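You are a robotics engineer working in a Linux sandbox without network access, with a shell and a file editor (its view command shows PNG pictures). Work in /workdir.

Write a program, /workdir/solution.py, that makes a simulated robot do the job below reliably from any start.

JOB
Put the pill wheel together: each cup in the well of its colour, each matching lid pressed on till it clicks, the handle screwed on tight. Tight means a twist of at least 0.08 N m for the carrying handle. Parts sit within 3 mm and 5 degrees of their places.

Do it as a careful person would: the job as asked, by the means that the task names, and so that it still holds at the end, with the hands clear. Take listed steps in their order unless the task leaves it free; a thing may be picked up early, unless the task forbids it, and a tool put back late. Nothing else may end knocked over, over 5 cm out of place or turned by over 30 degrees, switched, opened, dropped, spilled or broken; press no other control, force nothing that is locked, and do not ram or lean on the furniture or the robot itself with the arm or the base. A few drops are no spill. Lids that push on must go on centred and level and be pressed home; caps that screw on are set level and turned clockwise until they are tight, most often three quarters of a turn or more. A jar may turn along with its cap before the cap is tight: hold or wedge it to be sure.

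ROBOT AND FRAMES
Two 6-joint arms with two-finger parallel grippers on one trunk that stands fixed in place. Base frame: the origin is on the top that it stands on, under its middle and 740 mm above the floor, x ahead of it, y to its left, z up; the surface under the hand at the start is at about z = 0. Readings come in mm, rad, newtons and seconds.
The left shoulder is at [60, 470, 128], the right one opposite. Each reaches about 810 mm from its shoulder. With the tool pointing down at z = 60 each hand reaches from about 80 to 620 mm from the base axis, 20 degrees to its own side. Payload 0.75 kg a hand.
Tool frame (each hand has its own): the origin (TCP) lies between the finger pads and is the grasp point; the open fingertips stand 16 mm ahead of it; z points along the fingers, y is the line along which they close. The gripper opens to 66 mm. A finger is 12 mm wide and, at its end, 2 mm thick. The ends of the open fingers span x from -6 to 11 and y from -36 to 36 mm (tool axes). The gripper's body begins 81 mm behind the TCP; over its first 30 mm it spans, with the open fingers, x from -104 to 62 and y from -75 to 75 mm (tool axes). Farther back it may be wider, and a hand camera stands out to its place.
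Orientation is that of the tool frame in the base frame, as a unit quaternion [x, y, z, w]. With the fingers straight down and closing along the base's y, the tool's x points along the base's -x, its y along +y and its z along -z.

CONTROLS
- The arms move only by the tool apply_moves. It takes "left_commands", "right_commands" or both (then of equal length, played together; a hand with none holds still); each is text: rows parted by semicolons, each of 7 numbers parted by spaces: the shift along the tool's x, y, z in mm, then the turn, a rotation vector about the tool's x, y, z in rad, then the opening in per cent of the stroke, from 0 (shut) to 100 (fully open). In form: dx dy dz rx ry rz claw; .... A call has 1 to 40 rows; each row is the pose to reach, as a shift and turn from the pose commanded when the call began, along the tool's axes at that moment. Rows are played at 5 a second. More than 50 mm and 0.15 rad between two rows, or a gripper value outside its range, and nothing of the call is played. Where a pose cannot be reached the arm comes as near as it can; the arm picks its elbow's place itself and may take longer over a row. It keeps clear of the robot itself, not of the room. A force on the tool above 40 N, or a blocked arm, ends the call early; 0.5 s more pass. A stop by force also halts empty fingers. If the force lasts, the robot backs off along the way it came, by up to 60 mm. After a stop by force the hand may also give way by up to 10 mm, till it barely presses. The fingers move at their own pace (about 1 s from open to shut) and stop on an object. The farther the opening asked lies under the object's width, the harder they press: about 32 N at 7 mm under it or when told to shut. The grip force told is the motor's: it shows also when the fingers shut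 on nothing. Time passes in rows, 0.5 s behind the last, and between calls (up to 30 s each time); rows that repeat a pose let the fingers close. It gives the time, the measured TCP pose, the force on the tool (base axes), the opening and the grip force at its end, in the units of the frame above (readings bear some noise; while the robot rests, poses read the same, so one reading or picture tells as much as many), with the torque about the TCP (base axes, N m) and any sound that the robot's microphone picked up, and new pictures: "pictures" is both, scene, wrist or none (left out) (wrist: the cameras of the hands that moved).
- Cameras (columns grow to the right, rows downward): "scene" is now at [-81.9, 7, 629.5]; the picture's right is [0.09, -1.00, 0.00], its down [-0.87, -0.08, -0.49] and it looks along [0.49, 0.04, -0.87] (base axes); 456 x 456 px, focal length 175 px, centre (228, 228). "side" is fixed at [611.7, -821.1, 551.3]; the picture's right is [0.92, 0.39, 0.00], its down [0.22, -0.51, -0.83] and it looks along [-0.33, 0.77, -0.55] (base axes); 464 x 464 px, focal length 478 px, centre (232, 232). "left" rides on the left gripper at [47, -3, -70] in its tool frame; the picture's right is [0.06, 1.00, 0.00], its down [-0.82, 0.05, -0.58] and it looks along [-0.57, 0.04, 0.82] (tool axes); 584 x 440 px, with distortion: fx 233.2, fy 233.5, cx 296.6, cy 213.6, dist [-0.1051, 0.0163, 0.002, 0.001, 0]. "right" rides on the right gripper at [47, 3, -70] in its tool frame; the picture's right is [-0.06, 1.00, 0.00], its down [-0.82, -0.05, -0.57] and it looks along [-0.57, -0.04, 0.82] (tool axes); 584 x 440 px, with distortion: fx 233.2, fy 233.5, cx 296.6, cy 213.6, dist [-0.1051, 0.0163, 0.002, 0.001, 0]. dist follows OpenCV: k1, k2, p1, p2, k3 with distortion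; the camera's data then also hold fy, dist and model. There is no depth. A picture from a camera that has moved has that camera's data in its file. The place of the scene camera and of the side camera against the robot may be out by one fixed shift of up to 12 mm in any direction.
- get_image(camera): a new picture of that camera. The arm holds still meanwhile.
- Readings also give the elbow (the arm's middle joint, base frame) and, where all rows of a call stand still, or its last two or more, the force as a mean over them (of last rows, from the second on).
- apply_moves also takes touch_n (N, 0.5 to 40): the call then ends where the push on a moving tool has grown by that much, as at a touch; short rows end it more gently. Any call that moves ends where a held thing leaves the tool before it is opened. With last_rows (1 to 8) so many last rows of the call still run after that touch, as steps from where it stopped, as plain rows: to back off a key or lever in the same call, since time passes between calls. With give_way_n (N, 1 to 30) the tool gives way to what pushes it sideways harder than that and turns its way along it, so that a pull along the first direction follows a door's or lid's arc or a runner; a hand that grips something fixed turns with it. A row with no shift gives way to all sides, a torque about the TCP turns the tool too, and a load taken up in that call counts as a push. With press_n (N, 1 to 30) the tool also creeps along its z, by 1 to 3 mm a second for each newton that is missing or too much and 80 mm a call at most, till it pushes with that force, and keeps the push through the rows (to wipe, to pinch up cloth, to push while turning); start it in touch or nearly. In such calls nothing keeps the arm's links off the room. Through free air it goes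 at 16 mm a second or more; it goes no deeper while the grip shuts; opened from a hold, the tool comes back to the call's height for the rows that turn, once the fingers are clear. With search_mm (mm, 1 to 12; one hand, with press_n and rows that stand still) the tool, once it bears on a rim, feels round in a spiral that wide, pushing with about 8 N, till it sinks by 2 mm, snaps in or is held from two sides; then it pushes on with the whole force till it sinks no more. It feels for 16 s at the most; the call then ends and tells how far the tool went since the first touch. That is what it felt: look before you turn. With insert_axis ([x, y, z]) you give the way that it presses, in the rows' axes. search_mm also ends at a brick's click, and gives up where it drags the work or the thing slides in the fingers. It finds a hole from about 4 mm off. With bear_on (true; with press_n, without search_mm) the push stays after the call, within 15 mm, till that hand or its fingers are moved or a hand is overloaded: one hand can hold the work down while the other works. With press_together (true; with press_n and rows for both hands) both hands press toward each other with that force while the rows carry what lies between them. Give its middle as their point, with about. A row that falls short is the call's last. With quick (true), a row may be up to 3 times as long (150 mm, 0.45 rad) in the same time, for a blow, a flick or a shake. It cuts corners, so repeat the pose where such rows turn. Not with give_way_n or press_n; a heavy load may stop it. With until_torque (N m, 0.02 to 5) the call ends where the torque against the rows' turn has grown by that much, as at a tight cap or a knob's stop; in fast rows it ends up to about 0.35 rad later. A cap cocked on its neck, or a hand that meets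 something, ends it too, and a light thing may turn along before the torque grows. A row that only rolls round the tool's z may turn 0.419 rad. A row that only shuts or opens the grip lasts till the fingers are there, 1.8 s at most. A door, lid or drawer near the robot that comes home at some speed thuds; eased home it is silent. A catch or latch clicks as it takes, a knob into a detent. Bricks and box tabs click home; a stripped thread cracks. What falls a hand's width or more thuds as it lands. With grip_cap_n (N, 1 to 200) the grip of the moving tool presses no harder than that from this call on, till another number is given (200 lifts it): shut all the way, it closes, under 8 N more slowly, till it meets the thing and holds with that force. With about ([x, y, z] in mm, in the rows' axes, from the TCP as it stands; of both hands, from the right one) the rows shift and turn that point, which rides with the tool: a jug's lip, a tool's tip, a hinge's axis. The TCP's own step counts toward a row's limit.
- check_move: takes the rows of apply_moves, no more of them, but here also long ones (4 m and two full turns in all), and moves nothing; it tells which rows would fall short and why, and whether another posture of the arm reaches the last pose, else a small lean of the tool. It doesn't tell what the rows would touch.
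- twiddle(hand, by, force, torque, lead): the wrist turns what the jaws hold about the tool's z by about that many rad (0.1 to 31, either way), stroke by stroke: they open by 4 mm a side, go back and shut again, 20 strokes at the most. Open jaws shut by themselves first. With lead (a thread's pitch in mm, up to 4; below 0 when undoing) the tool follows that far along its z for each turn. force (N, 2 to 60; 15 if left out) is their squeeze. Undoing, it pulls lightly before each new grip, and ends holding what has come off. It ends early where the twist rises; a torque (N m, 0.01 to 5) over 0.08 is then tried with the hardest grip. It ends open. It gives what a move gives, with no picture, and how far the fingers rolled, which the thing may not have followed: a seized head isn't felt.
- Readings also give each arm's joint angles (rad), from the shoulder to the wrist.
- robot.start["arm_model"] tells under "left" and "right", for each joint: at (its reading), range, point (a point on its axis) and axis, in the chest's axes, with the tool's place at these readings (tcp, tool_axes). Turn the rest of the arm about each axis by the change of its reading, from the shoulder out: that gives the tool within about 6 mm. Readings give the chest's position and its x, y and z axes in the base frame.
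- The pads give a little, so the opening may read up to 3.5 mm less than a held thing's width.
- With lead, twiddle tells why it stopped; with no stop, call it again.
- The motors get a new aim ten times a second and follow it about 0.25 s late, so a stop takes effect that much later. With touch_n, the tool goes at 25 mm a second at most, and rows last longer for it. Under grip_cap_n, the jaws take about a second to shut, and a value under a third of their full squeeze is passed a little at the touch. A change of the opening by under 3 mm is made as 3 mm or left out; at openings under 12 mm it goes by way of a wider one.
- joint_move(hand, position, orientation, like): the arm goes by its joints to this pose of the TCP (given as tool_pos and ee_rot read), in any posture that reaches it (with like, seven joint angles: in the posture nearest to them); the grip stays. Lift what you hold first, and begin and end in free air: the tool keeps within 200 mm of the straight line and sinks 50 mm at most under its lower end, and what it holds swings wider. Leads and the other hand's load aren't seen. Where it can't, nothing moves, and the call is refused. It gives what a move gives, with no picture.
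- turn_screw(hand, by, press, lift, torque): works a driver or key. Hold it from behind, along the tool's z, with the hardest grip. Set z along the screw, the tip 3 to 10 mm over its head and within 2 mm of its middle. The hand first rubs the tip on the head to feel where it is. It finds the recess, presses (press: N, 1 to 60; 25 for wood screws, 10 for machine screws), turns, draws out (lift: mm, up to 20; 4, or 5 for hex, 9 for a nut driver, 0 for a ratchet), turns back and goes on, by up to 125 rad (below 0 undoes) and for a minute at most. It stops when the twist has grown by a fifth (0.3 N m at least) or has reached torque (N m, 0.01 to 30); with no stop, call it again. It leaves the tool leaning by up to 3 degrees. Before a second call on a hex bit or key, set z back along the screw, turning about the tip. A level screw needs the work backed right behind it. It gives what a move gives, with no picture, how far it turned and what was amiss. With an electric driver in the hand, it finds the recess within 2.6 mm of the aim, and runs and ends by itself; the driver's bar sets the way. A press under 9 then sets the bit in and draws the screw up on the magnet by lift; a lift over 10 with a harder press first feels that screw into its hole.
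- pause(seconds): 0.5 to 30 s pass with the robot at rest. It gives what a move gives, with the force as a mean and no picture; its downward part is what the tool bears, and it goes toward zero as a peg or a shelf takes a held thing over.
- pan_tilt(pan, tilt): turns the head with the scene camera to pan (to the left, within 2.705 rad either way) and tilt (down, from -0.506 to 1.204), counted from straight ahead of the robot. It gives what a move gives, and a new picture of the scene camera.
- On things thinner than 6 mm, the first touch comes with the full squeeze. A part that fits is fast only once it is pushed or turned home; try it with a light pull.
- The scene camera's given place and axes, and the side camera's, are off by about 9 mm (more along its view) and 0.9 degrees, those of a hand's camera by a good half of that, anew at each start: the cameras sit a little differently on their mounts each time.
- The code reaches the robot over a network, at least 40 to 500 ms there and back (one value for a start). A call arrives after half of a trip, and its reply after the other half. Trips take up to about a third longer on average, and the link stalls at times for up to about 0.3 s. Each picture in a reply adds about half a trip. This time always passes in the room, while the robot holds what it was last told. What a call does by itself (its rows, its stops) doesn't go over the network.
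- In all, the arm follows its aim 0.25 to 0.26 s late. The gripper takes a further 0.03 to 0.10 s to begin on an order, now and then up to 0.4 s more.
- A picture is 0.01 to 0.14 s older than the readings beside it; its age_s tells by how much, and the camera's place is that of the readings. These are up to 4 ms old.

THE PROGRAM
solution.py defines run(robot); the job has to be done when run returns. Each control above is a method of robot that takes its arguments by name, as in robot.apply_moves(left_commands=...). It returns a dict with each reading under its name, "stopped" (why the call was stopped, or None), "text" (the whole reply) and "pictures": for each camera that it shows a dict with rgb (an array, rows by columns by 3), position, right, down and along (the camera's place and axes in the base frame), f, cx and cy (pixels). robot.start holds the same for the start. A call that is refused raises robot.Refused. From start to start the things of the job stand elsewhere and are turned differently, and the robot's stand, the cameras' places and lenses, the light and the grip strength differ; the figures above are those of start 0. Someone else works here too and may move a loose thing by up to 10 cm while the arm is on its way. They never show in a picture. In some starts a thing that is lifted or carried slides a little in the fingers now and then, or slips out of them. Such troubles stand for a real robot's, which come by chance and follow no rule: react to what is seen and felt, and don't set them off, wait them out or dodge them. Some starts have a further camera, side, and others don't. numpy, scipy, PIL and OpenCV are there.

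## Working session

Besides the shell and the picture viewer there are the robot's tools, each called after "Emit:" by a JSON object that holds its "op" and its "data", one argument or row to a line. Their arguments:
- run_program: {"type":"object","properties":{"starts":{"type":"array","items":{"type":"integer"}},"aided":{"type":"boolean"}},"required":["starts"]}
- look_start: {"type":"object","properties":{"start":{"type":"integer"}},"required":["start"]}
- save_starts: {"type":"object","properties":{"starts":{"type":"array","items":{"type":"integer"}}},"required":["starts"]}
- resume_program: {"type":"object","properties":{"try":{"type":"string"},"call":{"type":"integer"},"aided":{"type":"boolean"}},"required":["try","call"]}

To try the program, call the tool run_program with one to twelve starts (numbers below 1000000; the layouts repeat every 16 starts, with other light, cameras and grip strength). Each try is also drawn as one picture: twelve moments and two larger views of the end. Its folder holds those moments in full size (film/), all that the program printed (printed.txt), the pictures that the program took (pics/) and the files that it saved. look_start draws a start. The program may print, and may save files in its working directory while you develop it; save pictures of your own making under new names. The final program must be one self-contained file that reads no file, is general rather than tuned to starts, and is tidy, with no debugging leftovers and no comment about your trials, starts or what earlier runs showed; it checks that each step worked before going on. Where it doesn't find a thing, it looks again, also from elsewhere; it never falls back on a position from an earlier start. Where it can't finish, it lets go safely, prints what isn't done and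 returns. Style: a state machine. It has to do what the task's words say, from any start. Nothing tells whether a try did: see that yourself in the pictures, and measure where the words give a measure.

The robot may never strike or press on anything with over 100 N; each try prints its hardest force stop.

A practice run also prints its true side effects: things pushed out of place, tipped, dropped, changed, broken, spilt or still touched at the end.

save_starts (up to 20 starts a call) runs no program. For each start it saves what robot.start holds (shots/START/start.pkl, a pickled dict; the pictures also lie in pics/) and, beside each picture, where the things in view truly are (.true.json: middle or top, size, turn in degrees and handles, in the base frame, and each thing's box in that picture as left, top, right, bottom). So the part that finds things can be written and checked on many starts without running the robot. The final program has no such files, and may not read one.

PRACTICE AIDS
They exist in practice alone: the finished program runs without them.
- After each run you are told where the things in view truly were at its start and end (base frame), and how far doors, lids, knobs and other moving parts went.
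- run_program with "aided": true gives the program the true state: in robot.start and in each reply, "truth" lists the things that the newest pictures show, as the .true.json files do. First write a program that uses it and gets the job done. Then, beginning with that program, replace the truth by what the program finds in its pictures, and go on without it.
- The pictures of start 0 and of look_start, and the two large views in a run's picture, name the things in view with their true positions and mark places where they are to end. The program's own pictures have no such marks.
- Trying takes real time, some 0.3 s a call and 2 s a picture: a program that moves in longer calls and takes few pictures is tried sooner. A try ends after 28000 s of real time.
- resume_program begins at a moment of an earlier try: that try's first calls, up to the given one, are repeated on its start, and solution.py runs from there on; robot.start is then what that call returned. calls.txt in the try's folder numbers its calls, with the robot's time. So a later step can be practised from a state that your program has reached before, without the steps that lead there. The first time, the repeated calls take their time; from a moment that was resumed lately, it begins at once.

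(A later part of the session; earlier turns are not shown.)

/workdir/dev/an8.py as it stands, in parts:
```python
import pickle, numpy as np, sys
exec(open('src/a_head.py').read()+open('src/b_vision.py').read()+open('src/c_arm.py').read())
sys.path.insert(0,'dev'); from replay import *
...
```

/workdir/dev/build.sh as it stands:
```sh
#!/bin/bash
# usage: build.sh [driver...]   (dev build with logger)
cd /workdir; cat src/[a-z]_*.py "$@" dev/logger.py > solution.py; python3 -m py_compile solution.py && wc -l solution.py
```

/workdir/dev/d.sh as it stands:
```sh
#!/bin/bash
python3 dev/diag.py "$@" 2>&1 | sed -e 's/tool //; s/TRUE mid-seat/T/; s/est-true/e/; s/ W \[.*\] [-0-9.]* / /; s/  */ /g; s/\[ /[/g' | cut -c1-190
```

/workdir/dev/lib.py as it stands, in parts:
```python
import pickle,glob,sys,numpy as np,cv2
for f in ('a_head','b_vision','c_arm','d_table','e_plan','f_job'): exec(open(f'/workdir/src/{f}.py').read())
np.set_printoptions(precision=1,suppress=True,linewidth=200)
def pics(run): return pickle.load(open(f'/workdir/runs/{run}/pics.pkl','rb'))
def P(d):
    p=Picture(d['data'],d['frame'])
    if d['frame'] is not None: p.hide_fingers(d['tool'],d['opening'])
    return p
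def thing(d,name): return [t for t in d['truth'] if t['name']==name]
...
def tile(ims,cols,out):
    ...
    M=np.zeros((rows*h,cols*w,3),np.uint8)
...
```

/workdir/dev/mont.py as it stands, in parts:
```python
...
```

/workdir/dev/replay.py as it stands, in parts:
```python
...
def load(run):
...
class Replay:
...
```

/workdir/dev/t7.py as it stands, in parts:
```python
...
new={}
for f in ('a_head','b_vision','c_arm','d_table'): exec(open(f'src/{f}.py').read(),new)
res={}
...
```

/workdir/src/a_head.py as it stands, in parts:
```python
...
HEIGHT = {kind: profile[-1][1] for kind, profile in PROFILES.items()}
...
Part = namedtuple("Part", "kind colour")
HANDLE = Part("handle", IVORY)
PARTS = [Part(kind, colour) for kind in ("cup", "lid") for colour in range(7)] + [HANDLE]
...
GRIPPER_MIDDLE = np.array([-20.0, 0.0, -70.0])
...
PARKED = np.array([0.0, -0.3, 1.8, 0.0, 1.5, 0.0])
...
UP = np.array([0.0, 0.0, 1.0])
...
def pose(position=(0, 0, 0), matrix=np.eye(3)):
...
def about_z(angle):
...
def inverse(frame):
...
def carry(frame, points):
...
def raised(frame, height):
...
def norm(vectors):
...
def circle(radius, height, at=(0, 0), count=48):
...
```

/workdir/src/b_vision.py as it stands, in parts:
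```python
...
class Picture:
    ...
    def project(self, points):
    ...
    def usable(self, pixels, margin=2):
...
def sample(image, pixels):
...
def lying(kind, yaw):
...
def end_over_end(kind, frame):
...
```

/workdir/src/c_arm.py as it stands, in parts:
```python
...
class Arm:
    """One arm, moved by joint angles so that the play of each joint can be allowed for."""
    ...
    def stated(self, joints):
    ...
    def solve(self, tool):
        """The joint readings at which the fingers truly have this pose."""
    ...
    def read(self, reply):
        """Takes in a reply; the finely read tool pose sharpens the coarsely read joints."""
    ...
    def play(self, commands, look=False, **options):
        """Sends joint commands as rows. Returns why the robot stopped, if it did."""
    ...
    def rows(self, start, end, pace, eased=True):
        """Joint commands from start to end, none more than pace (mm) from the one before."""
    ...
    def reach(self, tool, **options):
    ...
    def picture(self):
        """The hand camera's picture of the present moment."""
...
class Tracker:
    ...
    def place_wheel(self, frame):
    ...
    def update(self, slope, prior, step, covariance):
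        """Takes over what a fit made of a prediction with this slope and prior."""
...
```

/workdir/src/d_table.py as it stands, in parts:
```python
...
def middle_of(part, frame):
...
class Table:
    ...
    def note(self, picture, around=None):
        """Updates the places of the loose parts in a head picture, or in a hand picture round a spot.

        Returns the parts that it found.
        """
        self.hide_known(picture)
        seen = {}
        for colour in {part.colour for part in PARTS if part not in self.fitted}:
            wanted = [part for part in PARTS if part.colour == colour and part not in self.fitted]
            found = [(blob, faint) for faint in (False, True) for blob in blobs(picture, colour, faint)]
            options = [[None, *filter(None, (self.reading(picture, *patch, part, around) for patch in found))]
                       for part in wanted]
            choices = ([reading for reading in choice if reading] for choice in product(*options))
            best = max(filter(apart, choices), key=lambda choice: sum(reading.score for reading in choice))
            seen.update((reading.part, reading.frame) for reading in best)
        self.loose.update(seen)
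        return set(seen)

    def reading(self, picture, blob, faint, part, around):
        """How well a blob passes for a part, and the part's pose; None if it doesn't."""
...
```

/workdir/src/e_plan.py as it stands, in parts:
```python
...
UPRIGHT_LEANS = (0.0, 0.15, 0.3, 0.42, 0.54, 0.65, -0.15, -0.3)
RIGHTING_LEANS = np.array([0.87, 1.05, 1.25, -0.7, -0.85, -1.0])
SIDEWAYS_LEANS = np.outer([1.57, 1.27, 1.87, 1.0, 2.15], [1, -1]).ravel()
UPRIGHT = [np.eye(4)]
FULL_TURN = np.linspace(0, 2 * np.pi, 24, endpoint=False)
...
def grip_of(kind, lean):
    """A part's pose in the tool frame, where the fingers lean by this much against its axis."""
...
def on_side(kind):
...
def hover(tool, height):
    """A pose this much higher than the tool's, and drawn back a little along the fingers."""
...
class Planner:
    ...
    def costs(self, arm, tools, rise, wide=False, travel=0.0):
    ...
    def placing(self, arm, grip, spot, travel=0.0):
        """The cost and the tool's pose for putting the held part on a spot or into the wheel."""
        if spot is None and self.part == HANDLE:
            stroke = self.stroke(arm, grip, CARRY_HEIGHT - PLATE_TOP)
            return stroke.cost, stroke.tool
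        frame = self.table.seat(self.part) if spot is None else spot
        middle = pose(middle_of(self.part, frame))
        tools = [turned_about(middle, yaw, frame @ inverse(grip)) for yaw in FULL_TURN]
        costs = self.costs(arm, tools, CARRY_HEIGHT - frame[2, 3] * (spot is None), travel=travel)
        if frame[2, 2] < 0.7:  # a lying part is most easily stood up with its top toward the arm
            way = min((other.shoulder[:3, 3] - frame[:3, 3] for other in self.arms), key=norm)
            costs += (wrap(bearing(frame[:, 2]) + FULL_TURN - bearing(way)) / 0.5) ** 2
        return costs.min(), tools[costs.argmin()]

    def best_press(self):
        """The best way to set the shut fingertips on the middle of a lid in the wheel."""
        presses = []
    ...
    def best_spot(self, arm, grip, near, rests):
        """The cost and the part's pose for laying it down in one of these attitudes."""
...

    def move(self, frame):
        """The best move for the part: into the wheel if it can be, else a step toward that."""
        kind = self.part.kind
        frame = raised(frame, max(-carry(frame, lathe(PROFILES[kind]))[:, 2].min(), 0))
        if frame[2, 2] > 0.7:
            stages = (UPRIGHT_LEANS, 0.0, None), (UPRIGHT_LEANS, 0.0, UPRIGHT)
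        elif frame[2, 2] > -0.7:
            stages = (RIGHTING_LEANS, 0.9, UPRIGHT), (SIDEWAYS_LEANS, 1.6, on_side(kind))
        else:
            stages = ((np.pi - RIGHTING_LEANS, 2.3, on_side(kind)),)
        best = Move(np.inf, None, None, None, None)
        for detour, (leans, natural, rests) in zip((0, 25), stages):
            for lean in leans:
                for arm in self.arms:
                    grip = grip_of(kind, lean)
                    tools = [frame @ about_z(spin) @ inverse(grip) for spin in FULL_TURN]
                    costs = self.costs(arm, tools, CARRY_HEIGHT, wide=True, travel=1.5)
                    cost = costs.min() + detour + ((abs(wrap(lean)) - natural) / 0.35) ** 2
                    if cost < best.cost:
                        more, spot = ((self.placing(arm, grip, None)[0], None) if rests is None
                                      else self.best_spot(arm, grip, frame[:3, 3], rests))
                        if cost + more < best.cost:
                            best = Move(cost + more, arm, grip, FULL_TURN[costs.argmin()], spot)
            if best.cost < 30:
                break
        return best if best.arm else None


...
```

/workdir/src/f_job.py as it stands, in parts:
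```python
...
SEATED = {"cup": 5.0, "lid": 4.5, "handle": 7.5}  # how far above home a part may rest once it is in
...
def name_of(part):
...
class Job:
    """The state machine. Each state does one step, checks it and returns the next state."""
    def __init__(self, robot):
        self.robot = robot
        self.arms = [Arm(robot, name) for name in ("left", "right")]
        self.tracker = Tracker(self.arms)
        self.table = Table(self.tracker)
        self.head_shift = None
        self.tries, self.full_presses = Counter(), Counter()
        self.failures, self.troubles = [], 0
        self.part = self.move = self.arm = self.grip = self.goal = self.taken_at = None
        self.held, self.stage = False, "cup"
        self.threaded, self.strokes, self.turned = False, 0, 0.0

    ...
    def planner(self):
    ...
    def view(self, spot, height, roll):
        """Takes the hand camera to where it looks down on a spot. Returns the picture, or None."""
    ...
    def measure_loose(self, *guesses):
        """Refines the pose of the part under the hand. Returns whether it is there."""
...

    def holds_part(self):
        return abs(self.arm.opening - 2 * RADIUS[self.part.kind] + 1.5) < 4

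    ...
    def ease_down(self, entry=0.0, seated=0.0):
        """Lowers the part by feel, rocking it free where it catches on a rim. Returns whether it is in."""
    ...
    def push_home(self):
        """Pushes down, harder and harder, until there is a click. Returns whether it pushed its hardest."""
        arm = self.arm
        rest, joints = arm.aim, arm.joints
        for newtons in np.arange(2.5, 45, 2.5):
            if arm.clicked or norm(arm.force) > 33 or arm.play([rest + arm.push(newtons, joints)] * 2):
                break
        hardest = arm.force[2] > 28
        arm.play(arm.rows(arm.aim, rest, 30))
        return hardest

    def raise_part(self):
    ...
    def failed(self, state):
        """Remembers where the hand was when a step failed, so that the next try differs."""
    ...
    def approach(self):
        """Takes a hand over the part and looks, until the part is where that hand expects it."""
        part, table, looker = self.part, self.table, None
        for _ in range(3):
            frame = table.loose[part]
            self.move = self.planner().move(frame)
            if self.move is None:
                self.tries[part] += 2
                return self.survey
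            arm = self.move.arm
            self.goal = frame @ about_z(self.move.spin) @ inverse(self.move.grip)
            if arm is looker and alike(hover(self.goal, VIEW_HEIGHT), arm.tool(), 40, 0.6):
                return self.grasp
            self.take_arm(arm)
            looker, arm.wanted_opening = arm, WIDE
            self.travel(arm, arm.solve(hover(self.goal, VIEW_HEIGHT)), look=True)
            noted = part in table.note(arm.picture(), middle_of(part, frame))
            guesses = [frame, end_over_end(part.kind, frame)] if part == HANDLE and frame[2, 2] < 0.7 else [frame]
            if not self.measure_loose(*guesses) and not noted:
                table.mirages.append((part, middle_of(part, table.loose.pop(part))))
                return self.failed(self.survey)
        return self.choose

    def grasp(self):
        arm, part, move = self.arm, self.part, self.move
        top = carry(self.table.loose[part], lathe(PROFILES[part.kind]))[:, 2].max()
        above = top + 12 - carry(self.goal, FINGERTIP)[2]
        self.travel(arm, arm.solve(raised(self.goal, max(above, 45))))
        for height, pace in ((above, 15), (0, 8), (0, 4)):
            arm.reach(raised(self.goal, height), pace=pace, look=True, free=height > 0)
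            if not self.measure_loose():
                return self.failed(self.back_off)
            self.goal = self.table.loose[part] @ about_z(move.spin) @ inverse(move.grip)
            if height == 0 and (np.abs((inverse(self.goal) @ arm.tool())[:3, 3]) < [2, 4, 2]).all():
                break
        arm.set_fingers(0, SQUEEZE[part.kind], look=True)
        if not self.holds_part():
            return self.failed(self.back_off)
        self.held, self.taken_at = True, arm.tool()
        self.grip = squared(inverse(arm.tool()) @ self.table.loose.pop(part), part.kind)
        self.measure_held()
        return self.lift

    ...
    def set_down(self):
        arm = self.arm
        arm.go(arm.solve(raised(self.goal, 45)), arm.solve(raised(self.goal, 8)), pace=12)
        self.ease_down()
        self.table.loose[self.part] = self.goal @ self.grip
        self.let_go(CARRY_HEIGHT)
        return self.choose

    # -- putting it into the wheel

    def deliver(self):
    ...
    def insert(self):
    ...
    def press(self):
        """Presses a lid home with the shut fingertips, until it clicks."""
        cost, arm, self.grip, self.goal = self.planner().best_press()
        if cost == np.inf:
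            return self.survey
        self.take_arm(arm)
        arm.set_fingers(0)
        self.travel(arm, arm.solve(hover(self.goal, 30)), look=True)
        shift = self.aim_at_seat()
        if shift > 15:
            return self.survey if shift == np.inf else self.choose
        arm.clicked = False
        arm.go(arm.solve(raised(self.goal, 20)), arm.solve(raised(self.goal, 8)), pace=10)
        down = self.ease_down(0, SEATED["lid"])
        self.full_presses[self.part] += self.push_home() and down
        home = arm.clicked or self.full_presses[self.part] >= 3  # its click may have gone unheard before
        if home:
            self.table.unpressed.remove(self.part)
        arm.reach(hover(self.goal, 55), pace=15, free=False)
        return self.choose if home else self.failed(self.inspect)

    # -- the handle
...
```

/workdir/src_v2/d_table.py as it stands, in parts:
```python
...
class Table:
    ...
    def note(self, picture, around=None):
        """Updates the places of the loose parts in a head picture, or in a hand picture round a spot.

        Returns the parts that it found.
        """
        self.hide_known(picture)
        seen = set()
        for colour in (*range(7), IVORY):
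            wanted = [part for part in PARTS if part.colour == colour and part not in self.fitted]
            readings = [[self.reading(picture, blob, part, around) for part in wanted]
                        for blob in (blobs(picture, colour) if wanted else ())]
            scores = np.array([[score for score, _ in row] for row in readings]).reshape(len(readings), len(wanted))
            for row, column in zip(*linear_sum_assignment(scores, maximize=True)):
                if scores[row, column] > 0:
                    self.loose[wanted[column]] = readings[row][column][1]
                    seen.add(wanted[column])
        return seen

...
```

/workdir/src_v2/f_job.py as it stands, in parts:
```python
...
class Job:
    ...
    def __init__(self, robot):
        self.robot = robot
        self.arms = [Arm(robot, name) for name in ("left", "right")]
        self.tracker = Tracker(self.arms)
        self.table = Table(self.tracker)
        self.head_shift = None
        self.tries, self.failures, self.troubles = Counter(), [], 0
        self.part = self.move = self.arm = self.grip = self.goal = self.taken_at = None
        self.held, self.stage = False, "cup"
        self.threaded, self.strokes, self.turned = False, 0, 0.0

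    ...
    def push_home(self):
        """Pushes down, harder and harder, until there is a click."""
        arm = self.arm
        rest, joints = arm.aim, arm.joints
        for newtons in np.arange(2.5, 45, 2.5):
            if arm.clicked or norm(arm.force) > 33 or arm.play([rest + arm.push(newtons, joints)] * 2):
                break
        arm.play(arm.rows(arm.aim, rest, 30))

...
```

View /tmp/a.png

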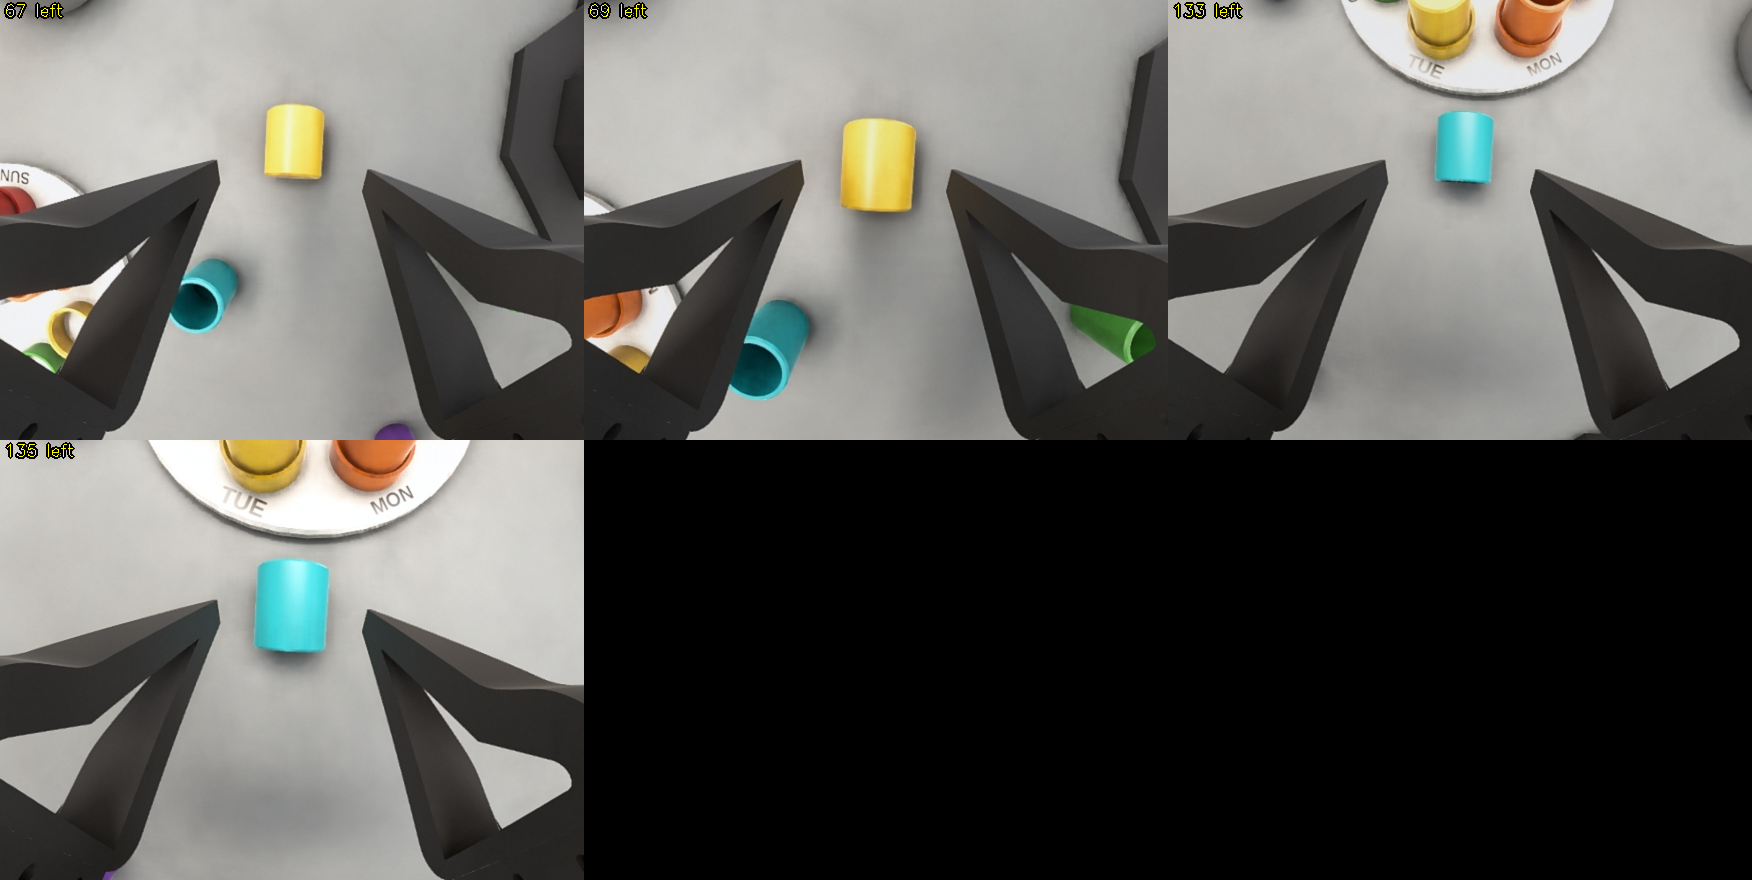

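```bash
cd /workdir && python3 - <<'EOF'
def sub(f,a,b,n=1):
    p=f'src/{f}.py'; s=open(p).read(); assert s.count(a)>=1,(f,a); assert n!=1 or s.count(a)==1,(f,a,s.count(a)); open(p,'w').write(s.replace(a,b))
sub('f_job','''        down = self.ease_down(0, SEATED["lid"])
        self.full_presses[self.part] += self.push_home() and down
        home = arm.clicked or self.full_presses[self.part] >= 3  # its click may have gone unheard before
        if home:
            self.table.unpressed.remove(self.part)
        arm.reach(hover(self.goal, 55), pace=15, free=False)
        return self.choose if home else self.failed(self.inspect)
''','''        self.ease_down()
        self.push_home()
        if arm.clicked:
            self.table.unpressed.remove(self.part)
        arm.reach(hover(self.goal, 55), pace=15, free=False)
        return self.choose if arm.clicked else self.failed(self.inspect)
''')
sub('f_job','''until there is a click. Returns whether it pushed its hardest."""''','''until there is a click."""''')
sub('f_job','''        hardest = arm.force[2] > 28
        arm.play(arm.rows(arm.aim, rest, 30))
        return hardest
''','''        arm.play(arm.rows(arm.aim, rest, 30))
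''')
sub('f_job',"        self.tries, self.full_presses = Counter(), Counter()\n        self.failures, self.troubles = [], 0\n","        self.tries, self.failures, self.troubles = Counter(), [], 0\n")
EOF
cat dev/slides.py; for r in runs/023*; do python3 dev/slides.py ${r#runs/}; done 2>&1 | tail -30; python3 dev/show.py 023_start47 /tmp/a.png 4 1.6 81 83 84 100 148 150 151 169
```

```text
"""slides.py RUN...: how the held part truly moves against the (estimated) tool, and loose things that move by themselves"""
import sys,subprocess
if len(sys.argv)>2:
    for r in sys.argv[1:]: subprocess.run([sys.executable,__file__,r])
    sys.exit()
sys.argv+=['99999','99999']
__name__='x'
exec(open('dev/diag.py').read())
print('==',run_)
last={}; ref=[None]
_p2=Arm.play
def play2(self,commands,*a,**k):
    r=_p2(self,commands,*a,**k); j=J[0]; tr=self.reply.get('truth') or []
    if j.held and self is j.arm:
        f=self.tool()@j.grip; t=truth(self.reply,j.part,middle_of(j.part,f))
        if t:
            e=middle_of(j.part,f)-t['centre']; tilt=np.degrees(np.arccos(f[2,2]))
            if ref[0] is not None and (norm(e-ref[0])>4.5 or abs(tilt-t['tilt'])>3.5):
                print(' %d %s est-true %s (was %s) tilt est %.0f true %d %s'%(R.i,name_of(j.part),e,ref[0],tilt,t['tilt'],r or ''))
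            ref[0]=e
    else: ref[0]=None
    return r
Arm.play=play2
_m=Job.measure_held
def mh(self,p,anew=False,**k):
    g=self.grip; r=_m(self,p,anew,**k); d=step_of(inverse(g)@self.grip)
    if norm(d[:3])>1.5 or norm(d[3:])>0.035: print(' %d %s regrip%s %s %s'%(R.i,name_of(self.part),' anew'*anew,d[:3],np.degrees(d[3:])))
    return r
Job.measure_held=mh
try: run(R)
except BaseException as e: print(repr(e))
== 023_start39
TypeError("mh() missing 1 required positional argument: 'p'")
== 023_start44
TypeError("mh() missing 1 required positional argument: 'p'")
== 023_start47
TypeError("mh() missing 1 required positional argument: 'p'")
== 023_start48
TypeError("mh() missing 1 required positional argument: 'p'")
```

View /tmp/a.png

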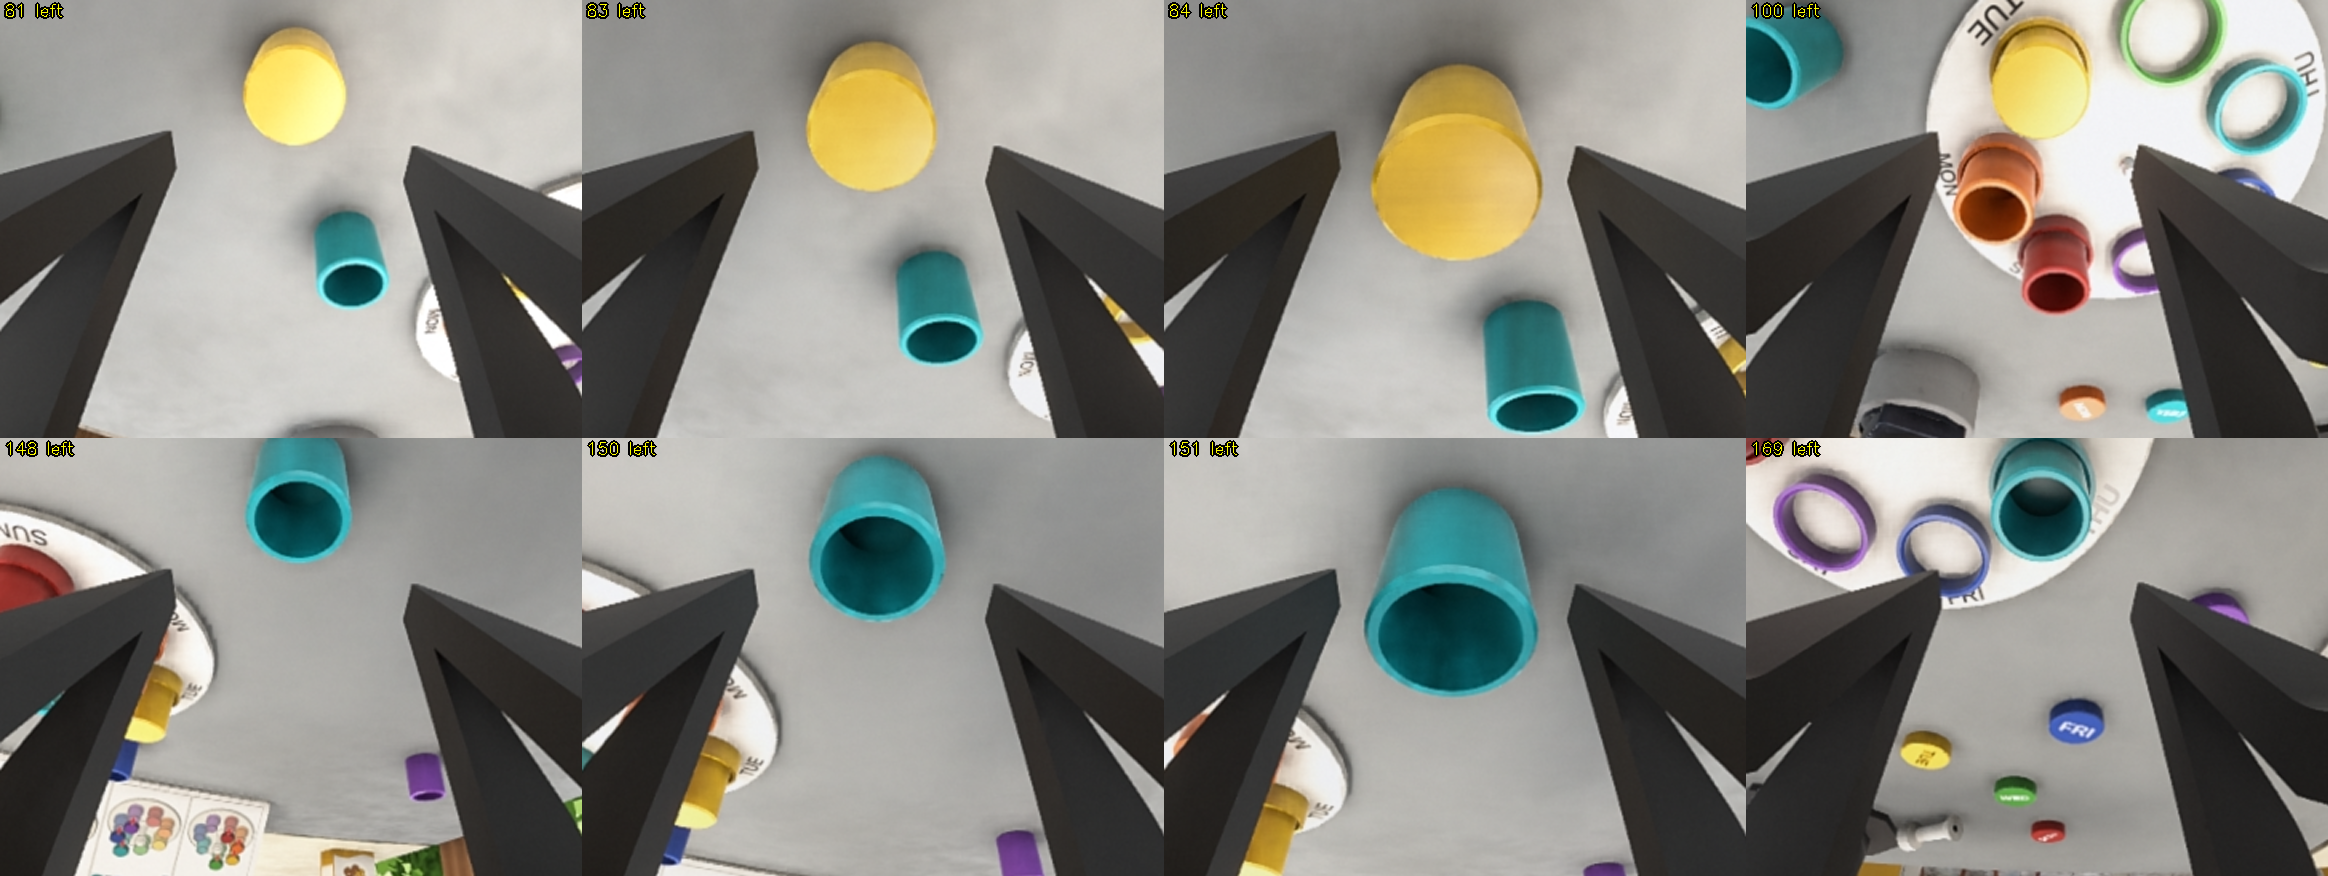

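```bash
cd /workdir && python3 - <<'EOF'
def sub(f,a,b,n=1):
    p=f'src/{f}.py'; s=open(p).read(); assert s.count(a)>=1,(f,a); assert n!=1 or s.count(a)==1,(f,a,s.count(a)); open(p,'w').write(s.replace(a,b))
open('src/b_vision.py','a').write('''

def shows_top(picture, kind, end):
    """Whether the end that a pose has on top is a cup's mouth or a lid's label; None if out of sight."""
    sight = picture.frame[:3, 3] - carry(end, UP * HEIGHT[kind])
    pixels = picture.project(carry(end, [circle(r, HEIGHT[kind]) for r in (2, 4, 6, 8, 10, 16.3)]))
    if sight @ end[:3, 2] < 0.45 * norm(sight) or not picture.usable(pixels).all():
        return None
    colours = sample(picture.rgb, pixels)
    if kind == "cup":
        return np.median(colours[:-1].sum(2)) < 0.82 * np.median(colours[-1].sum(1))
    return norm(np.diff(colours[:-1], axis=1)).mean() > 0.04 * picture.level


def right_way_up(picture, kind, frame):
    """A cup's or lid's pose with its ends told apart, or None where neither of them is in sight."""
    ways = frame, end_over_end(kind, frame)
    for end, other in (ways, ways[::-1]):
        top = shows_top(picture, kind, end)
        if top is not None:
            return end if top else other
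    return None
''')
sub('d_table',"""            seen.update((reading.part, reading.frame) for reading in best)
        self.loose.update(seen)
        return set(seen)
""","""            for _, part, frame in best:
                reversed_ = part != HANDLE and frame[:, 2] @ self.loose.get(part, frame)[:, 2] < -0.5
                self.loose[part] = end_over_end(part.kind, frame) if reversed_ else frame
                seen.add(part)
        return seen
""")
sub('d_table',"        seen = {}\n","        seen = set()\n")
sub('f_job',"""        part, table, looker = self.part, self.table, None
        for _ in range(3):
""","""        part, table, looker, ends_known = self.part, self.table, None, self.part == HANDLE
        for _ in range(4):
""")
sub('f_job',"""                return self.failed(self.survey)
        return self.choose
""","""                return self.failed(self.survey)
            ends_known = ends_known or self.tell_ends()
        return self.choose
""")
sub('f_job','''    def holds_part(self):''','''    def tell_ends(self):
        """Sees which end of a cup or lid is which, if need be from beside it. Returns whether it did."""
        part, table = self.part, self.table
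        for aside in (0, 90, -90):
            frame = table.loose[part]
            spot = (middle_of(part, frame) + aside * frame[:3, 2]) * [1, 1, 0]
            if not aside or (self.view(spot, 75, 0.0) and self.measure_loose()):
                frame = right_way_up(self.arm.picture(), part.kind, table.loose[part])
                if frame is not None:
                    table.loose[part] = frame
                    return True
        return False

    def holds_part(self):''')
EOF
cat > dev/x_flip.py <<'EOF'


# ---- development only: turn some parts over, to get pictures of their undersides
import pickle as _pk
_faces = []
_FLIP = {Part("cup", 0), Part("cup", 2), Part("cup", 5), Part("lid", 1), Part("lid", 2), Part("lid", 4), Part("lid", 6)}
_rw = right_way_up
_J = []
_ji = Job.__init__
def _init(self, r): _ji(self, r); _J.append(self)
Job.__init__ = _init
_state = {}
def right_way_up(picture, kind, frame):
    job = _J[0]; part = job.part
    if part not in _FLIP: return _rw(picture, kind, frame)
    if frame[2, 2] < 0.7 and frame[2, 2] > -0.7:
        return _rw(picture, kind, frame) is not None and frame if _rw(picture, kind, frame) is not None else None
    name = "pill cup" if kind == "cup" else "pill cup lid"
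    t = min((t for t in job.arm.reply["truth"] if t["name"] == name), key=lambda t: norm(np.array(t["centre"]) - middle_of(part, frame)))
    up = frame if frame[2, 2] > 0 else end_over_end(kind, frame)
    print(name_of(part), "true tilt", t["tilt"], "judged upright", shows_top(picture, kind, up))
    if t["tilt"] > 150: _state[part] = "over"
    return end_over_end(kind, up) if t["tilt"] > 150 or part not in _state else up
MOST_TRIES = 14
EOF
dev/build.sh dev/x_flip.py
```

```text
1875 solution.py
```

Emit:
{"op": "run_program", "data": {
  "starts": [47,50],
  "aided": true
}}

```text
start 47: the program ran to its end; ended at 1596 s after 616 calls; force stops 0; side effects: none; picture: runs/024_start47/film.png
truly, at the start (base frame, mm): pill wheel middle [270.0, 0.0, 11.0], turned -90.0 degrees; pill cup middle [102.0, 70.0, 20.0], turned -21.0 degrees; pill cup middle [430.0, 188.0, 20.0], turned -71.0 degrees; pill cup middle [113.0, 343.0, 20.0], turned -119.0 degrees; pill cup middle [193.0, 372.0, 20.0], turned -132.0 degrees; pill cup middle [231.0, 164.0, 20.0], turned -92.0 degrees; pill cup middle [421.0, 32.0, 20.0], turned -58.0 degrees; pill cup middle [363.0, 337.0, 20.0], turned -167.0 degrees; pill cup lid middle [358.0, -444.0, 7.0], turned 54.0 degrees; pill cup lid middle [59.0, -134.0, 7.0], turned 56.0 degrees; pill cup lid middle [241.0, -263.0, 7.0], turned -117.0 degrees; pill cup lid middle [318.0, -335.0, 7.0], turned 5.0 degrees; pill cup lid middle [98.0, -208.0, 7.0], turned -66.0 degrees; pill cup lid middle [366.0, -211.0, 7.0], turned -20.0 degrees; pill cup lid middle [435.0, -111.0, 7.0], turned 54.0 degrees; carrying handle middle [213.0, -440.0, 16.0], turned 29.0 degrees
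truly, at the end (base frame, mm): pill wheel middle [270.0, -1.0, 11.0], turned -90.0 degrees; pill cup middle [89.0, 77.0, 20.0], turned -19.0 degrees; pill cup middle [229.0, 51.0, 29.0], turned -86.0 degrees; pill cup middle [113.0, 343.0, 20.0], turned -119.0 degrees; pill cup middle [329.0, 28.0, 29.0], turned -92.0 degrees; pill cup middle [329.0, -30.0, 29.0], turned -139.0 degrees; pill cup middle [416.0, 46.0, 20.0], turned -58.0 degrees; pill cup middle [229.0, -53.0, 29.0], turned 148.0 degrees; pill cup lid middle [358.0, -444.0, 7.0], turned 54.0 degrees; pill cup lid middle [59.0, -134.0, 7.0], turned 56.0 degrees; pill cup lid middle [241.0, -263.0, 7.0], turned -117.0 degrees; pill cup lid middle [329.0, 28.0, 47.0], turned 36.0 degrees; pill cup lid middle [98.0, -208.0, 7.0], turned -66.0 degrees; pill cup lid middle [366.0, -211.0, 7.0], turned -20.0 degrees; pill cup lid middle [435.0, -111.0, 7.0], turned 54.0 degrees; carrying handle middle [270.0, -1.0, 49.0], turned -175.0 degrees
red cup true tilt 0 judged upright True
red cup true tilt 0 judged upright None
red cup true tilt 0 judged upright None
red cup true tilt 0 judged upright True
red cup true tilt 0 judged upright None
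red cup true tilt 0 judged upright None
red cup true tilt 0 judged upright None
yellow cup true tilt 0 judged upright True
Interrupted in insert: stopped in row 7 (left hand): the held thing left the tool; the commanded pose is now the measured one
blue cup true tilt 0 judged upright True
blue cup true tilt 0 judged upright None
blue cup true tilt 0 judged upright None
blue cup true tilt 0 judged upright None
blue cup true tilt 0 judged upright None
blue cup true tilt 0 judged upright None
blue cup true tilt 0 judged upright None
orange lid true tilt 0 judged upright True
purple lid true tilt 0 judged upright True
Interrupted in grasp: out of reach
Interrupted in grasp: out of reach
Interrupted in grasp: out of reach
Interrupted in grasp: out of reach
Interrupted in grasp: out of reach
Interrupted in grasp: out of reach
Interrupted in grasp: out of reach
Interrupted in grasp: out of reach
Interrupted in grasp: out of reach
Interrupted in grasp: out of reach
Not done: red cup, yellow cup, teal cup, blue cup, red lid, orange lid, yellow lid, teal lid, blue lid, purple lid
calls 617 cpu 167 {'prepare': 1, 'calibrate': 1, 'survey': 31, 'approach': 47, 'grasp': 32, 'lift': 22, 'carry_to_spot': 17, 'put_aside': 15, 'set_down': 16, 'deliver': 6, 'insert': 6, 'release': 4, 'recover': 11, 'back_off': 11, 'search': 4, 'inspect': 3, 'press': 1, 'start_thread': 1, 'screw': 4, 'next_stroke': 3, 'regrip': 3, 'tighten': 1, 'leave_handle': 1, 'finish': 1}

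start 50: the program ran to its end; ended at 1422 s after 572 calls; force stops 0; side effects: none; picture: runs/024_start50/film.png
truly, at the start (base frame, mm): pill wheel middle [249.0, 101.0, 11.0], turned -94.0 degrees; pill cup middle [519.0, 203.0, 20.0], turned 167.0 degrees; pill cup middle [464.0, 263.0, 20.0], turned 79.0 degrees; pill cup middle [272.0, 404.0, 20.0], turned -155.0 degrees; pill cup middle [363.0, 306.0, 20.0], turned -38.0 degrees; pill cup middle [469.0, 129.0, 20.0], turned -120.0 degrees; pill cup middle [248.0, 480.0, 20.0], turned -80.0 degrees; pill cup middle [50.0, 128.0, 20.0], turned 19.0 degrees; pill cup lid middle [106.0, -254.0, 7.0], turned -127.0 degrees; pill cup lid middle [505.0, -225.0, 7.0], turned -34.0 degrees; pill cup lid middle [340.0, -149.0, 7.0], turned 59.0 degrees; pill cup lid middle [371.0, -229.0, 7.0], turned -68.0 degrees; pill cup lid middle [281.0, -233.0, 7.0], turned 5.0 degrees; pill cup lid middle [524.0, 14.0, 7.0], turned -8.0 degrees; pill cup lid middle [477.0, -79.0, 7.0], turned 35.0 degrees; carrying handle middle [226.0, -147.0, 16.0], turned 123.0 degrees
truly, at the end (base frame, mm): pill wheel middle [247.0, 106.0, 11.0], turned -94.0 degrees; pill cup middle [535.0, 208.0, 20.0], turned 166.0 degrees; pill cup middle [209.0, 160.0, 29.0], turned 34.0 degrees; pill cup middle [262.0, 394.0, 20.0], turned -157.0 degrees; pill cup middle [309.0, 130.0, 29.0], turned -44.0 degrees; pill cup middle [303.0, 73.0, 29.0], turned -109.0 degrees; pill cup middle [240.0, 476.0, 20.0], turned -79.0 degrees; pill cup middle [202.0, 57.0, 29.0], turned 59.0 degrees; pill cup lid middle [106.0, -254.0, 7.0], turned -127.0 degrees; pill cup lid middle [505.0, -225.0, 7.0], turned -34.0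 degrees; pill cup lid middle [340.0, -149.0, 7.0], turned 59.0 degrees; pill cup lid middle [309.0, 130.0, 47.0], turned -148.0 degrees; pill cup lid middle [281.0, -233.0, 7.0], turned 5.0 degrees; pill cup lid middle [524.0, 14.0, 7.0], turned -8.0 degrees; pill cup lid middle [477.0, -79.0, 7.0], turned 35.0 degrees; carrying handle middle [247.0, 106.0, 49.0], turned -162.0 degrees
red cup true tilt 0 judged upright True
red cup true tilt 0 judged upright True
red cup true tilt 0 judged upright None
red cup true tilt 0 judged upright None
red cup true tilt 0 judged upright True
red cup true tilt 0 judged upright True
red cup true tilt 0 judged upright None
yellow cup true tilt 0 judged upright True
yellow cup true tilt 0 judged upright None
yellow cup true tilt 0 judged upright None
yellow cup true tilt 0 judged upright None
yellow cup true tilt 0 judged upright None
yellow cup true tilt 0 judged upright None
yellow cup true tilt 0 judged upright None
yellow cup true tilt 0 judged upright None
blue cup true tilt 0 judged upright True
blue cup true tilt 0 judged upright None
blue cup true tilt 0 judged upright None
blue cup true tilt 0 judged upright None
blue cup true tilt 0 judged upright None
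blue cup true tilt 0 judged upright None
blue cup true tilt 0 judged upright None
orange lid true tilt 0 judged upright True
teal lid true tilt 0 judged upright True
purple lid true tilt 0 judged upright True
Not done: red cup, yellow cup, blue cup, red lid, orange lid, yellow lid, teal lid, blue lid, purple lid
calls 573 cpu 92 {'prepare': 1, 'calibrate': 1, 'survey': 17, 'approach': 44, 'grasp': 29, 'lift': 28, 'carry_to_spot': 22, 'put_aside': 21, 'set_down': 22, 'deliver': 6, 'insert': 6, 'release': 5, 'back_off': 1, 'inspect': 3, 'press': 1, 'start_thread': 1, 'screw': 4, 'next_stroke': 3, 'regrip': 3, 'tighten': 1, 'leave_handle': 1, 'finish': 1}
```

```bash
cd /workdir && cat > dev/tr.sh <<'EOF'
#!/bin/bash
awk -v a=${2:-0} -v b=${3:-99999} '$1>=a && $1<=b {printf "%s %s %s%s | ", $1,$3,substr($4,1,3),substr($5,1,1) substr($6,1,1)} END{print ""}' runs/$1/trace.txt
EOF
chmod +x dev/tr.sh; dev/tr.sh 024_start50 10 70; dev/d.sh 024_start50 14 36 | grep -v "true tilt"; dev/tr.sh 024_start47 90 460
```

```text
13 survey Nonr | 14 approach redcr | 16 grasp redcl | 20 lift redcl | 21 carry_to_spot redcl | 21 put_aside redcl | 22 set_down redcl | 29 approach redcl | 30 grasp redcl | 35 lift redcl | 36 carry_to_spot redcl | 36 put_aside redcl | 37 set_down redcl | 46 approach redcl | 47 grasp redcl | 51 lift redcl | 52 carry_to_spot redcl | 52 put_aside redcl | 53 set_down redcl | 63 approach redcl | 64 grasp redcl | 68 lift redcl | 69 carry_to_spot redcl | 69 put_aside redcl | 70 set_down redcl | 
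 14 l n14 [521.6 206.1 101.9] F [-4.0 2.5 0.8] op 58.1 
 fit part r14 sup 0.98 n 63 step [0.2 -0.1 -0.7] [-0.1 -0.1 -0.0]
 fit part r14 sup 0.98 n 63 step [-1.6 -5.7 -0.7] [-0.1 -0.1 -0.0]
== grasp red cup
 15 l n 3 [495.7 183.7 88.2] F [3.4 -3.7 -1.8] op 58.1 
 16 l n20 [517.6 199.0 68.8] F [-3.0 3.9 1.5] op 58.1 
End('diverged at 17: get_image vs apply_moves')
90 grasp redcl | 94 lift redcl | 95 carry_to_spot redcl | 95 put_aside redcl | 96 set_down redcl | 104 approach redcl | 105 grasp redcl | 109 lift redcl | 110 carry_to_spot redcl | 110 put_aside redcl | 111 set_down redcl | 119 approach oracl | 120 grasp oracl | 124 lift oracl | 125 deliver oracl | 126 insert oracl | 137 release oracl | 139 approach yelcl | 140 survey yelcl | 142 approach yelcl | 142 survey yelcl | 143 approach yelcl | 143 survey yelcl | 144 approach yelcl | 144 survey yelcl | 145 approach yelcl | 145 survey yelcl | 146 approach grecl | 147 grasp grecl | 151 lift grecl | 152 deliver grecl | 153 insert grecl | 166 release grecl | 168 approach teacl | 169 grasp teacl | 173 lift teacl | 174 deliver teacl | 175 insert teacl | 177 recover teacl | 177 back_off teacl | 179 survey teacl | 182 search teacl | 194 survey teacr | 196 search teacr | 208 survey teacr | 210 search teacr | 222 survey teacr | 224 search teacr | 236 survey teacr | 238 approach blucr | 241 grasp blucr | 246 lift blucr | 247 carry_to_spot blucr | 247 put_aside blucr | 248 set_down blucr | 259 approach blucr | 260 grasp blucr | 265 lift blucr | 266 carry_to_spot blucr | 266 put_aside blucr | 267 set_down blucr | 277 approach blucr | 278 grasp blucr | 282 lift blucr | 283 carry_to_spot blucr | 283 put_aside blucr | 284 set_down blucr | 291 approach blucr | 292 grasp blucr | 296 lift blucr | 297 carry_to_spot blucr | 297 put_aside blucr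 | 298 set_down blucr | 307 approach blucr | 308 grasp blucr | 312 lift blucr | 313 carry_to_spot blucr | 313 put_aside blucr | 314 set_down blucr | 323 approach blucr | 324 grasp blucr | 328 lift blucr | 329 carry_to_spot blucr | 329 put_aside blucr | 330 set_down blucr | 339 approach blucr | 340 grasp blucr | 344 lift blucr | 345 carry_to_spot blucr | 345 put_aside blucr | 346 set_down blucr | 355 approach purcr | 357 grasp purcl | 361 lift purcl | 362 deliver purcl | 363 insert purcl | 373 release purcl | 375 inspect orall | 377 approach orall | 379 survey oralr | 381 approach oralr | 381 survey oralr | 382 approach oralr | 382 survey oralr | 383 approach oralr | 383 survey oralr | 384 approach oralr | 384 survey oralr | 385 approach grelr | 386 grasp grelr | 390 lift grelr | 391 deliver grelr | 392 insert grelr | 403 release grelr | 405 press grelr | 418 approach purlr | 419 survey purlr | 421 approach purlr | 421 survey purlr | 422 approach purlr | 422 survey purlr | 423 approach purlr | 423 survey purlr | 424 approach purlr | 424 survey purlr | 425 inspect hanr | 427 approach hanl | 429 grasp hanr | 431 recover hanr | 431 back_off hanr | 433 survey hanr | 436 approach hanr | 437 grasp hanr | 438 recover hanr | 438 back_off hanr | 440 survey hanr | 443 approach hanr | 444 grasp hanr | 445 recover hanr | 445 back_off hanr | 447 survey hanr | 450 approach hanr | 451 grasp hanr | 453 recover hanr | 453 back_off hanr | 455 survey hanr | 458 approach hanr | 459 grasp hanr | 460 recover hanr | 460 back_off hanr | 
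```

```bash
cd /workdir && python3 - <<'EOF'
def sub(f,a,b,n=1):
    p=f'src/{f}.py'; s=open(p).read(); assert s.count(a)>=1,(f,a); assert n!=1 or s.count(a)==1,(f,a,s.count(a)); open(p,'w').write(s.replace(a,b))
sub('e_plan','''        if frame[2, 2] > 0.7:
            stages = (UPRIGHT_LEANS, 0.0, None), (UPRIGHT_LEANS, 0.0, UPRIGHT)
        elif frame[2, 2] > -0.7:
            stages = (RIGHTING_LEANS, 0.9, UPRIGHT), (SIDEWAYS_LEANS, 1.6, on_side(kind))
        else:
            stages = ((np.pi - RIGHTING_LEANS, 2.3, on_side(kind)),)
''','''        if frame[2, 2] < 0.7:
            stages = (RIGHTING_LEANS, 0.9, UPRIGHT), (SIDEWAYS_LEANS, 1.6, on_side(kind))
        elif upside_down:
            stages = (RIGHTING_LEANS, 0.8, on_side(kind)), (UPRIGHT_LEANS, 0.0, UPRIGHT)
        else:
            stages = (UPRIGHT_LEANS, 0.0, None), (UPRIGHT_LEANS, 0.0, UPRIGHT)
''')
sub('e_plan',"    def move(self, frame):","    def move(self, frame, upside_down=False):")
sub('f_job',"self.table.loose.pop(part), part.kind)","self.table.loose.pop(part) @ about_z(move.spin), part.kind)")
EOF
cat > /tmp/dbg.py <<'EOF'
exec(open('dev/lib.py').read())
sys.path.insert(0,'dev'); from replay import *
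R=Replay('024_start47'); job=Job(R); tb=job.table; job.tracker.place_wheel(pose([270,0,0])@about_z(np.pi))
for a in job.arms: a.joints=PARKED.copy()
tb.fitted=set(PARTS[:-1]); job.part=HANDLE; arm=job.arms[1]
for yaw in (29,209):
    f=pose([213,-440,0])@lying('handle',np.radians(yaw)); tb.loose[HANDLE]=f; pl=job.planner()
    for lean in list(RIGHTING_LEANS)+list(SIDEWAYS_LEANS):
        g=grip_of('handle',lean); tools=[f@about_z(s)@inverse(g) for s in FULL_TURN]; c=pl.costs(arm,tools,70,True); t=tools[c.argmin()]
        if c.min()<np.inf: print(yaw,lean,'%.0f'%c.min(),'base %.0f'%norm((carry(t,GRIPPER_MIDDLE)-arm.shoulder[:3,3])[:2]),(arm.solve(t)*100).round(),(arm.solve(raised(t,70))*100).round(),'spot %.0f'%pl.best_spot(arm,g,f[:3,3],on_side('handle') if lean not in RIGHTING_LEANS else UPRIGHT)[0])
EOF
python3 /tmp/dbg.py
```

```text
29 0.87 0 base 252 [ 36.  23. 221. -10. 139. -10.] [ 36.   6. 215. -10. 163. -12.] spot 3
29 1.05 0 base 242 [ 34.   9. 231.  -9. 125. -12.] [ 34.  -7. 222.  -8. 151. -14.] spot 3
29 1.25 0 base 229 [ 31.  -6. 243.  -7. 109. -15.] [ 31. -23. 232.  -6. 137. -17.] spot 4
29 -0.7 9 base 233 [ 26.  36. 212.  -2. 156. 279.] [ 26.  19. 207.  -2. 178. 278.] spot 1
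29 -0.85 8 base 223 [ 23.  26. 219.   1. 145. 276.] [ 23.   9. 212.   1. 169. 276.] spot 2
29 -1.0 8 base 212 [ 19.  15. 227.   4. 134. 273.] [ 19.  -2. 218.   4. 159. 274.] spot 2
29 1.57 0 base 205 [ 25. -31. 263.  -0.  82. -26.] [ 25. -49. 248.  -0. 115. -26.] spot 3
29 1.27 0 base 228 [ 31.  -8. 244.  -7. 107. -16.] [ 31. -25. 232.  -6. 136. -17.] spot 4
29 -1.27 10 base 191 [ 10.  -3. 241.  12. 114. 263.] [ 10. -21. 230.  11. 142. 266.] spot 3
29 1.87 27 base 188 [ -20.  -37.  275.   57.   78. -108.] [-20. -59. 260.  44. 110. -86.] spot 3
29 1.0 0 base 245 [ 34.  13. 229.  -9. 129. -11.] [ 34.  -4. 220.  -9. 154. -13.] spot 6
29 -1.0 8 base 212 [ 19.  15. 227.   4. 134. 273.] [ 19.  -2. 218.   4. 159. 274.] spot 2
209 -1.87 20 base 180 [  1. -16. 257.   9. 112. -59.] [  1. -36. 245.   8. 144. -56.] spot 1
209 2.15 52 base 161 [ 12.   3. 245.  -0. 129. 268.] [ 12. -17. 236.  -0. 158. 268.] spot 3
209 -2.15 5 base 191 [ 31.  -0. 248. -11. 123. -13.] [ 31. -20. 238. -11. 153. -16.] spot 1
```

```bash
cd /workdir && cat > /tmp/dbg2.py <<'EOF'
exec(open('dev/lib.py').read())
sys.path.insert(0,'dev'); from replay import *
sh,ok,bad=pickle.load(open('/tmp/okbad.pkl','rb')); more=[]
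for run in ('019_start47','023_start47','024_start47'):
    L=load(run); arm=Arm(Replay(run),'right')
    for i,(nm,k,r) in enumerate(L):
        t=r.get('text','')
        if 'out of reach' in t:
            arm.read(r); T=arm.stated(arm.joints); more.append(arm.joints.copy())
            if run[:3]=='024': print(i,[l for l in t.split('\n') if 'reach' in l][0][59:160],T[:3,3].round(),T[:3,2].round(2).tolist(),(arm.joints*100).round(),round(norm((carry(T,GRIPPER_MIDDLE)-arm.shoulder[:3,3])[:2])))
pickle.dump(np.array(more),open('/tmp/more.pkl','wb'))
EOF
python3 /tmp/dbg2.py; python3 dev/show.py 024_start47 /tmp/a.png 3 1 428 429 436
```

```text
430 row 2 (row 2: the arm would meet the robot's body; short by 10.0 mm and 0.0 rad) [ 198. -450.   67.] [-0.51, -0.27, -0.82] [ 30. -10. 241. -11. 144. -13.] 194
437 row 2 (row 2: the arm would meet the robot's body; short by 5.0 mm and 0.017 rad) [ 198. -448.   78.] [-0.5, -0.27, -0.82] [ 31. -13. 240. -11. 148. -11.] 194
444 row 2 (row 2: the arm would meet the robot's body; short by 7.0 mm and 0.017 rad) [ 196. -453.   80.] [-0.4, 0.08, -0.91] [  1. -30. 247.   8. 138. -52.] 182
452 row 3 (row 3: the arm would meet the robot's body; short by 7.0 mm and 0.0 rad) [ 199. -449.   67.] [-0.5, -0.27, -0.82] [ 31. -10. 241. -11. 144. -12.] 194
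459 row 2 (row 2: the arm would meet the robot's body; short by 3.0 mm and 0.0 rad) [ 197. -452.   77.] [-0.4, 0.08, -0.91] [  1. -29. 248.   8. 137. -53.] 182
466 row 2 (row 2: the arm would meet the robot's body; short by 16.0 mm and 0.035 rad) [ 192. -443.   83.] [-0.17, -0.37, -0.91] [ 55. -39. 253. -23. 136.  23.] 172
473 row 2 (row 2: the arm would meet the robot's body; short by 4.0 mm and 0.0 rad) [ 198. -448.   76.] [-0.5, -0.27, -0.82] [ 31. -12. 240. -11. 147. -12.] 195
482 row 2 (row 2: the arm would meet the robot's body; short by 10.0 mm and 0.017 rad) [ 196. -452.   70.] [-0.4, 0.07, -0.92] [  2. -28. 249.   8. 134. -54.] 181
489 row 2 (row 2: the arm would meet the robot's body; short by 17.0 mm and 0.035 rad) [ 191. -441.   86.] [-0.17, -0.37, -0.91] [ 56. -39. 252. -23. 137.  24.] 172
497 row 3 (row 3: the arm would meet the robot's body; short by 7.0 mm and 0.0 rad) [ 199. -450.   67.] [-0.5, -0.27, -0.82] [ 30. -11. 241. -11. 143. -12.] 194
```

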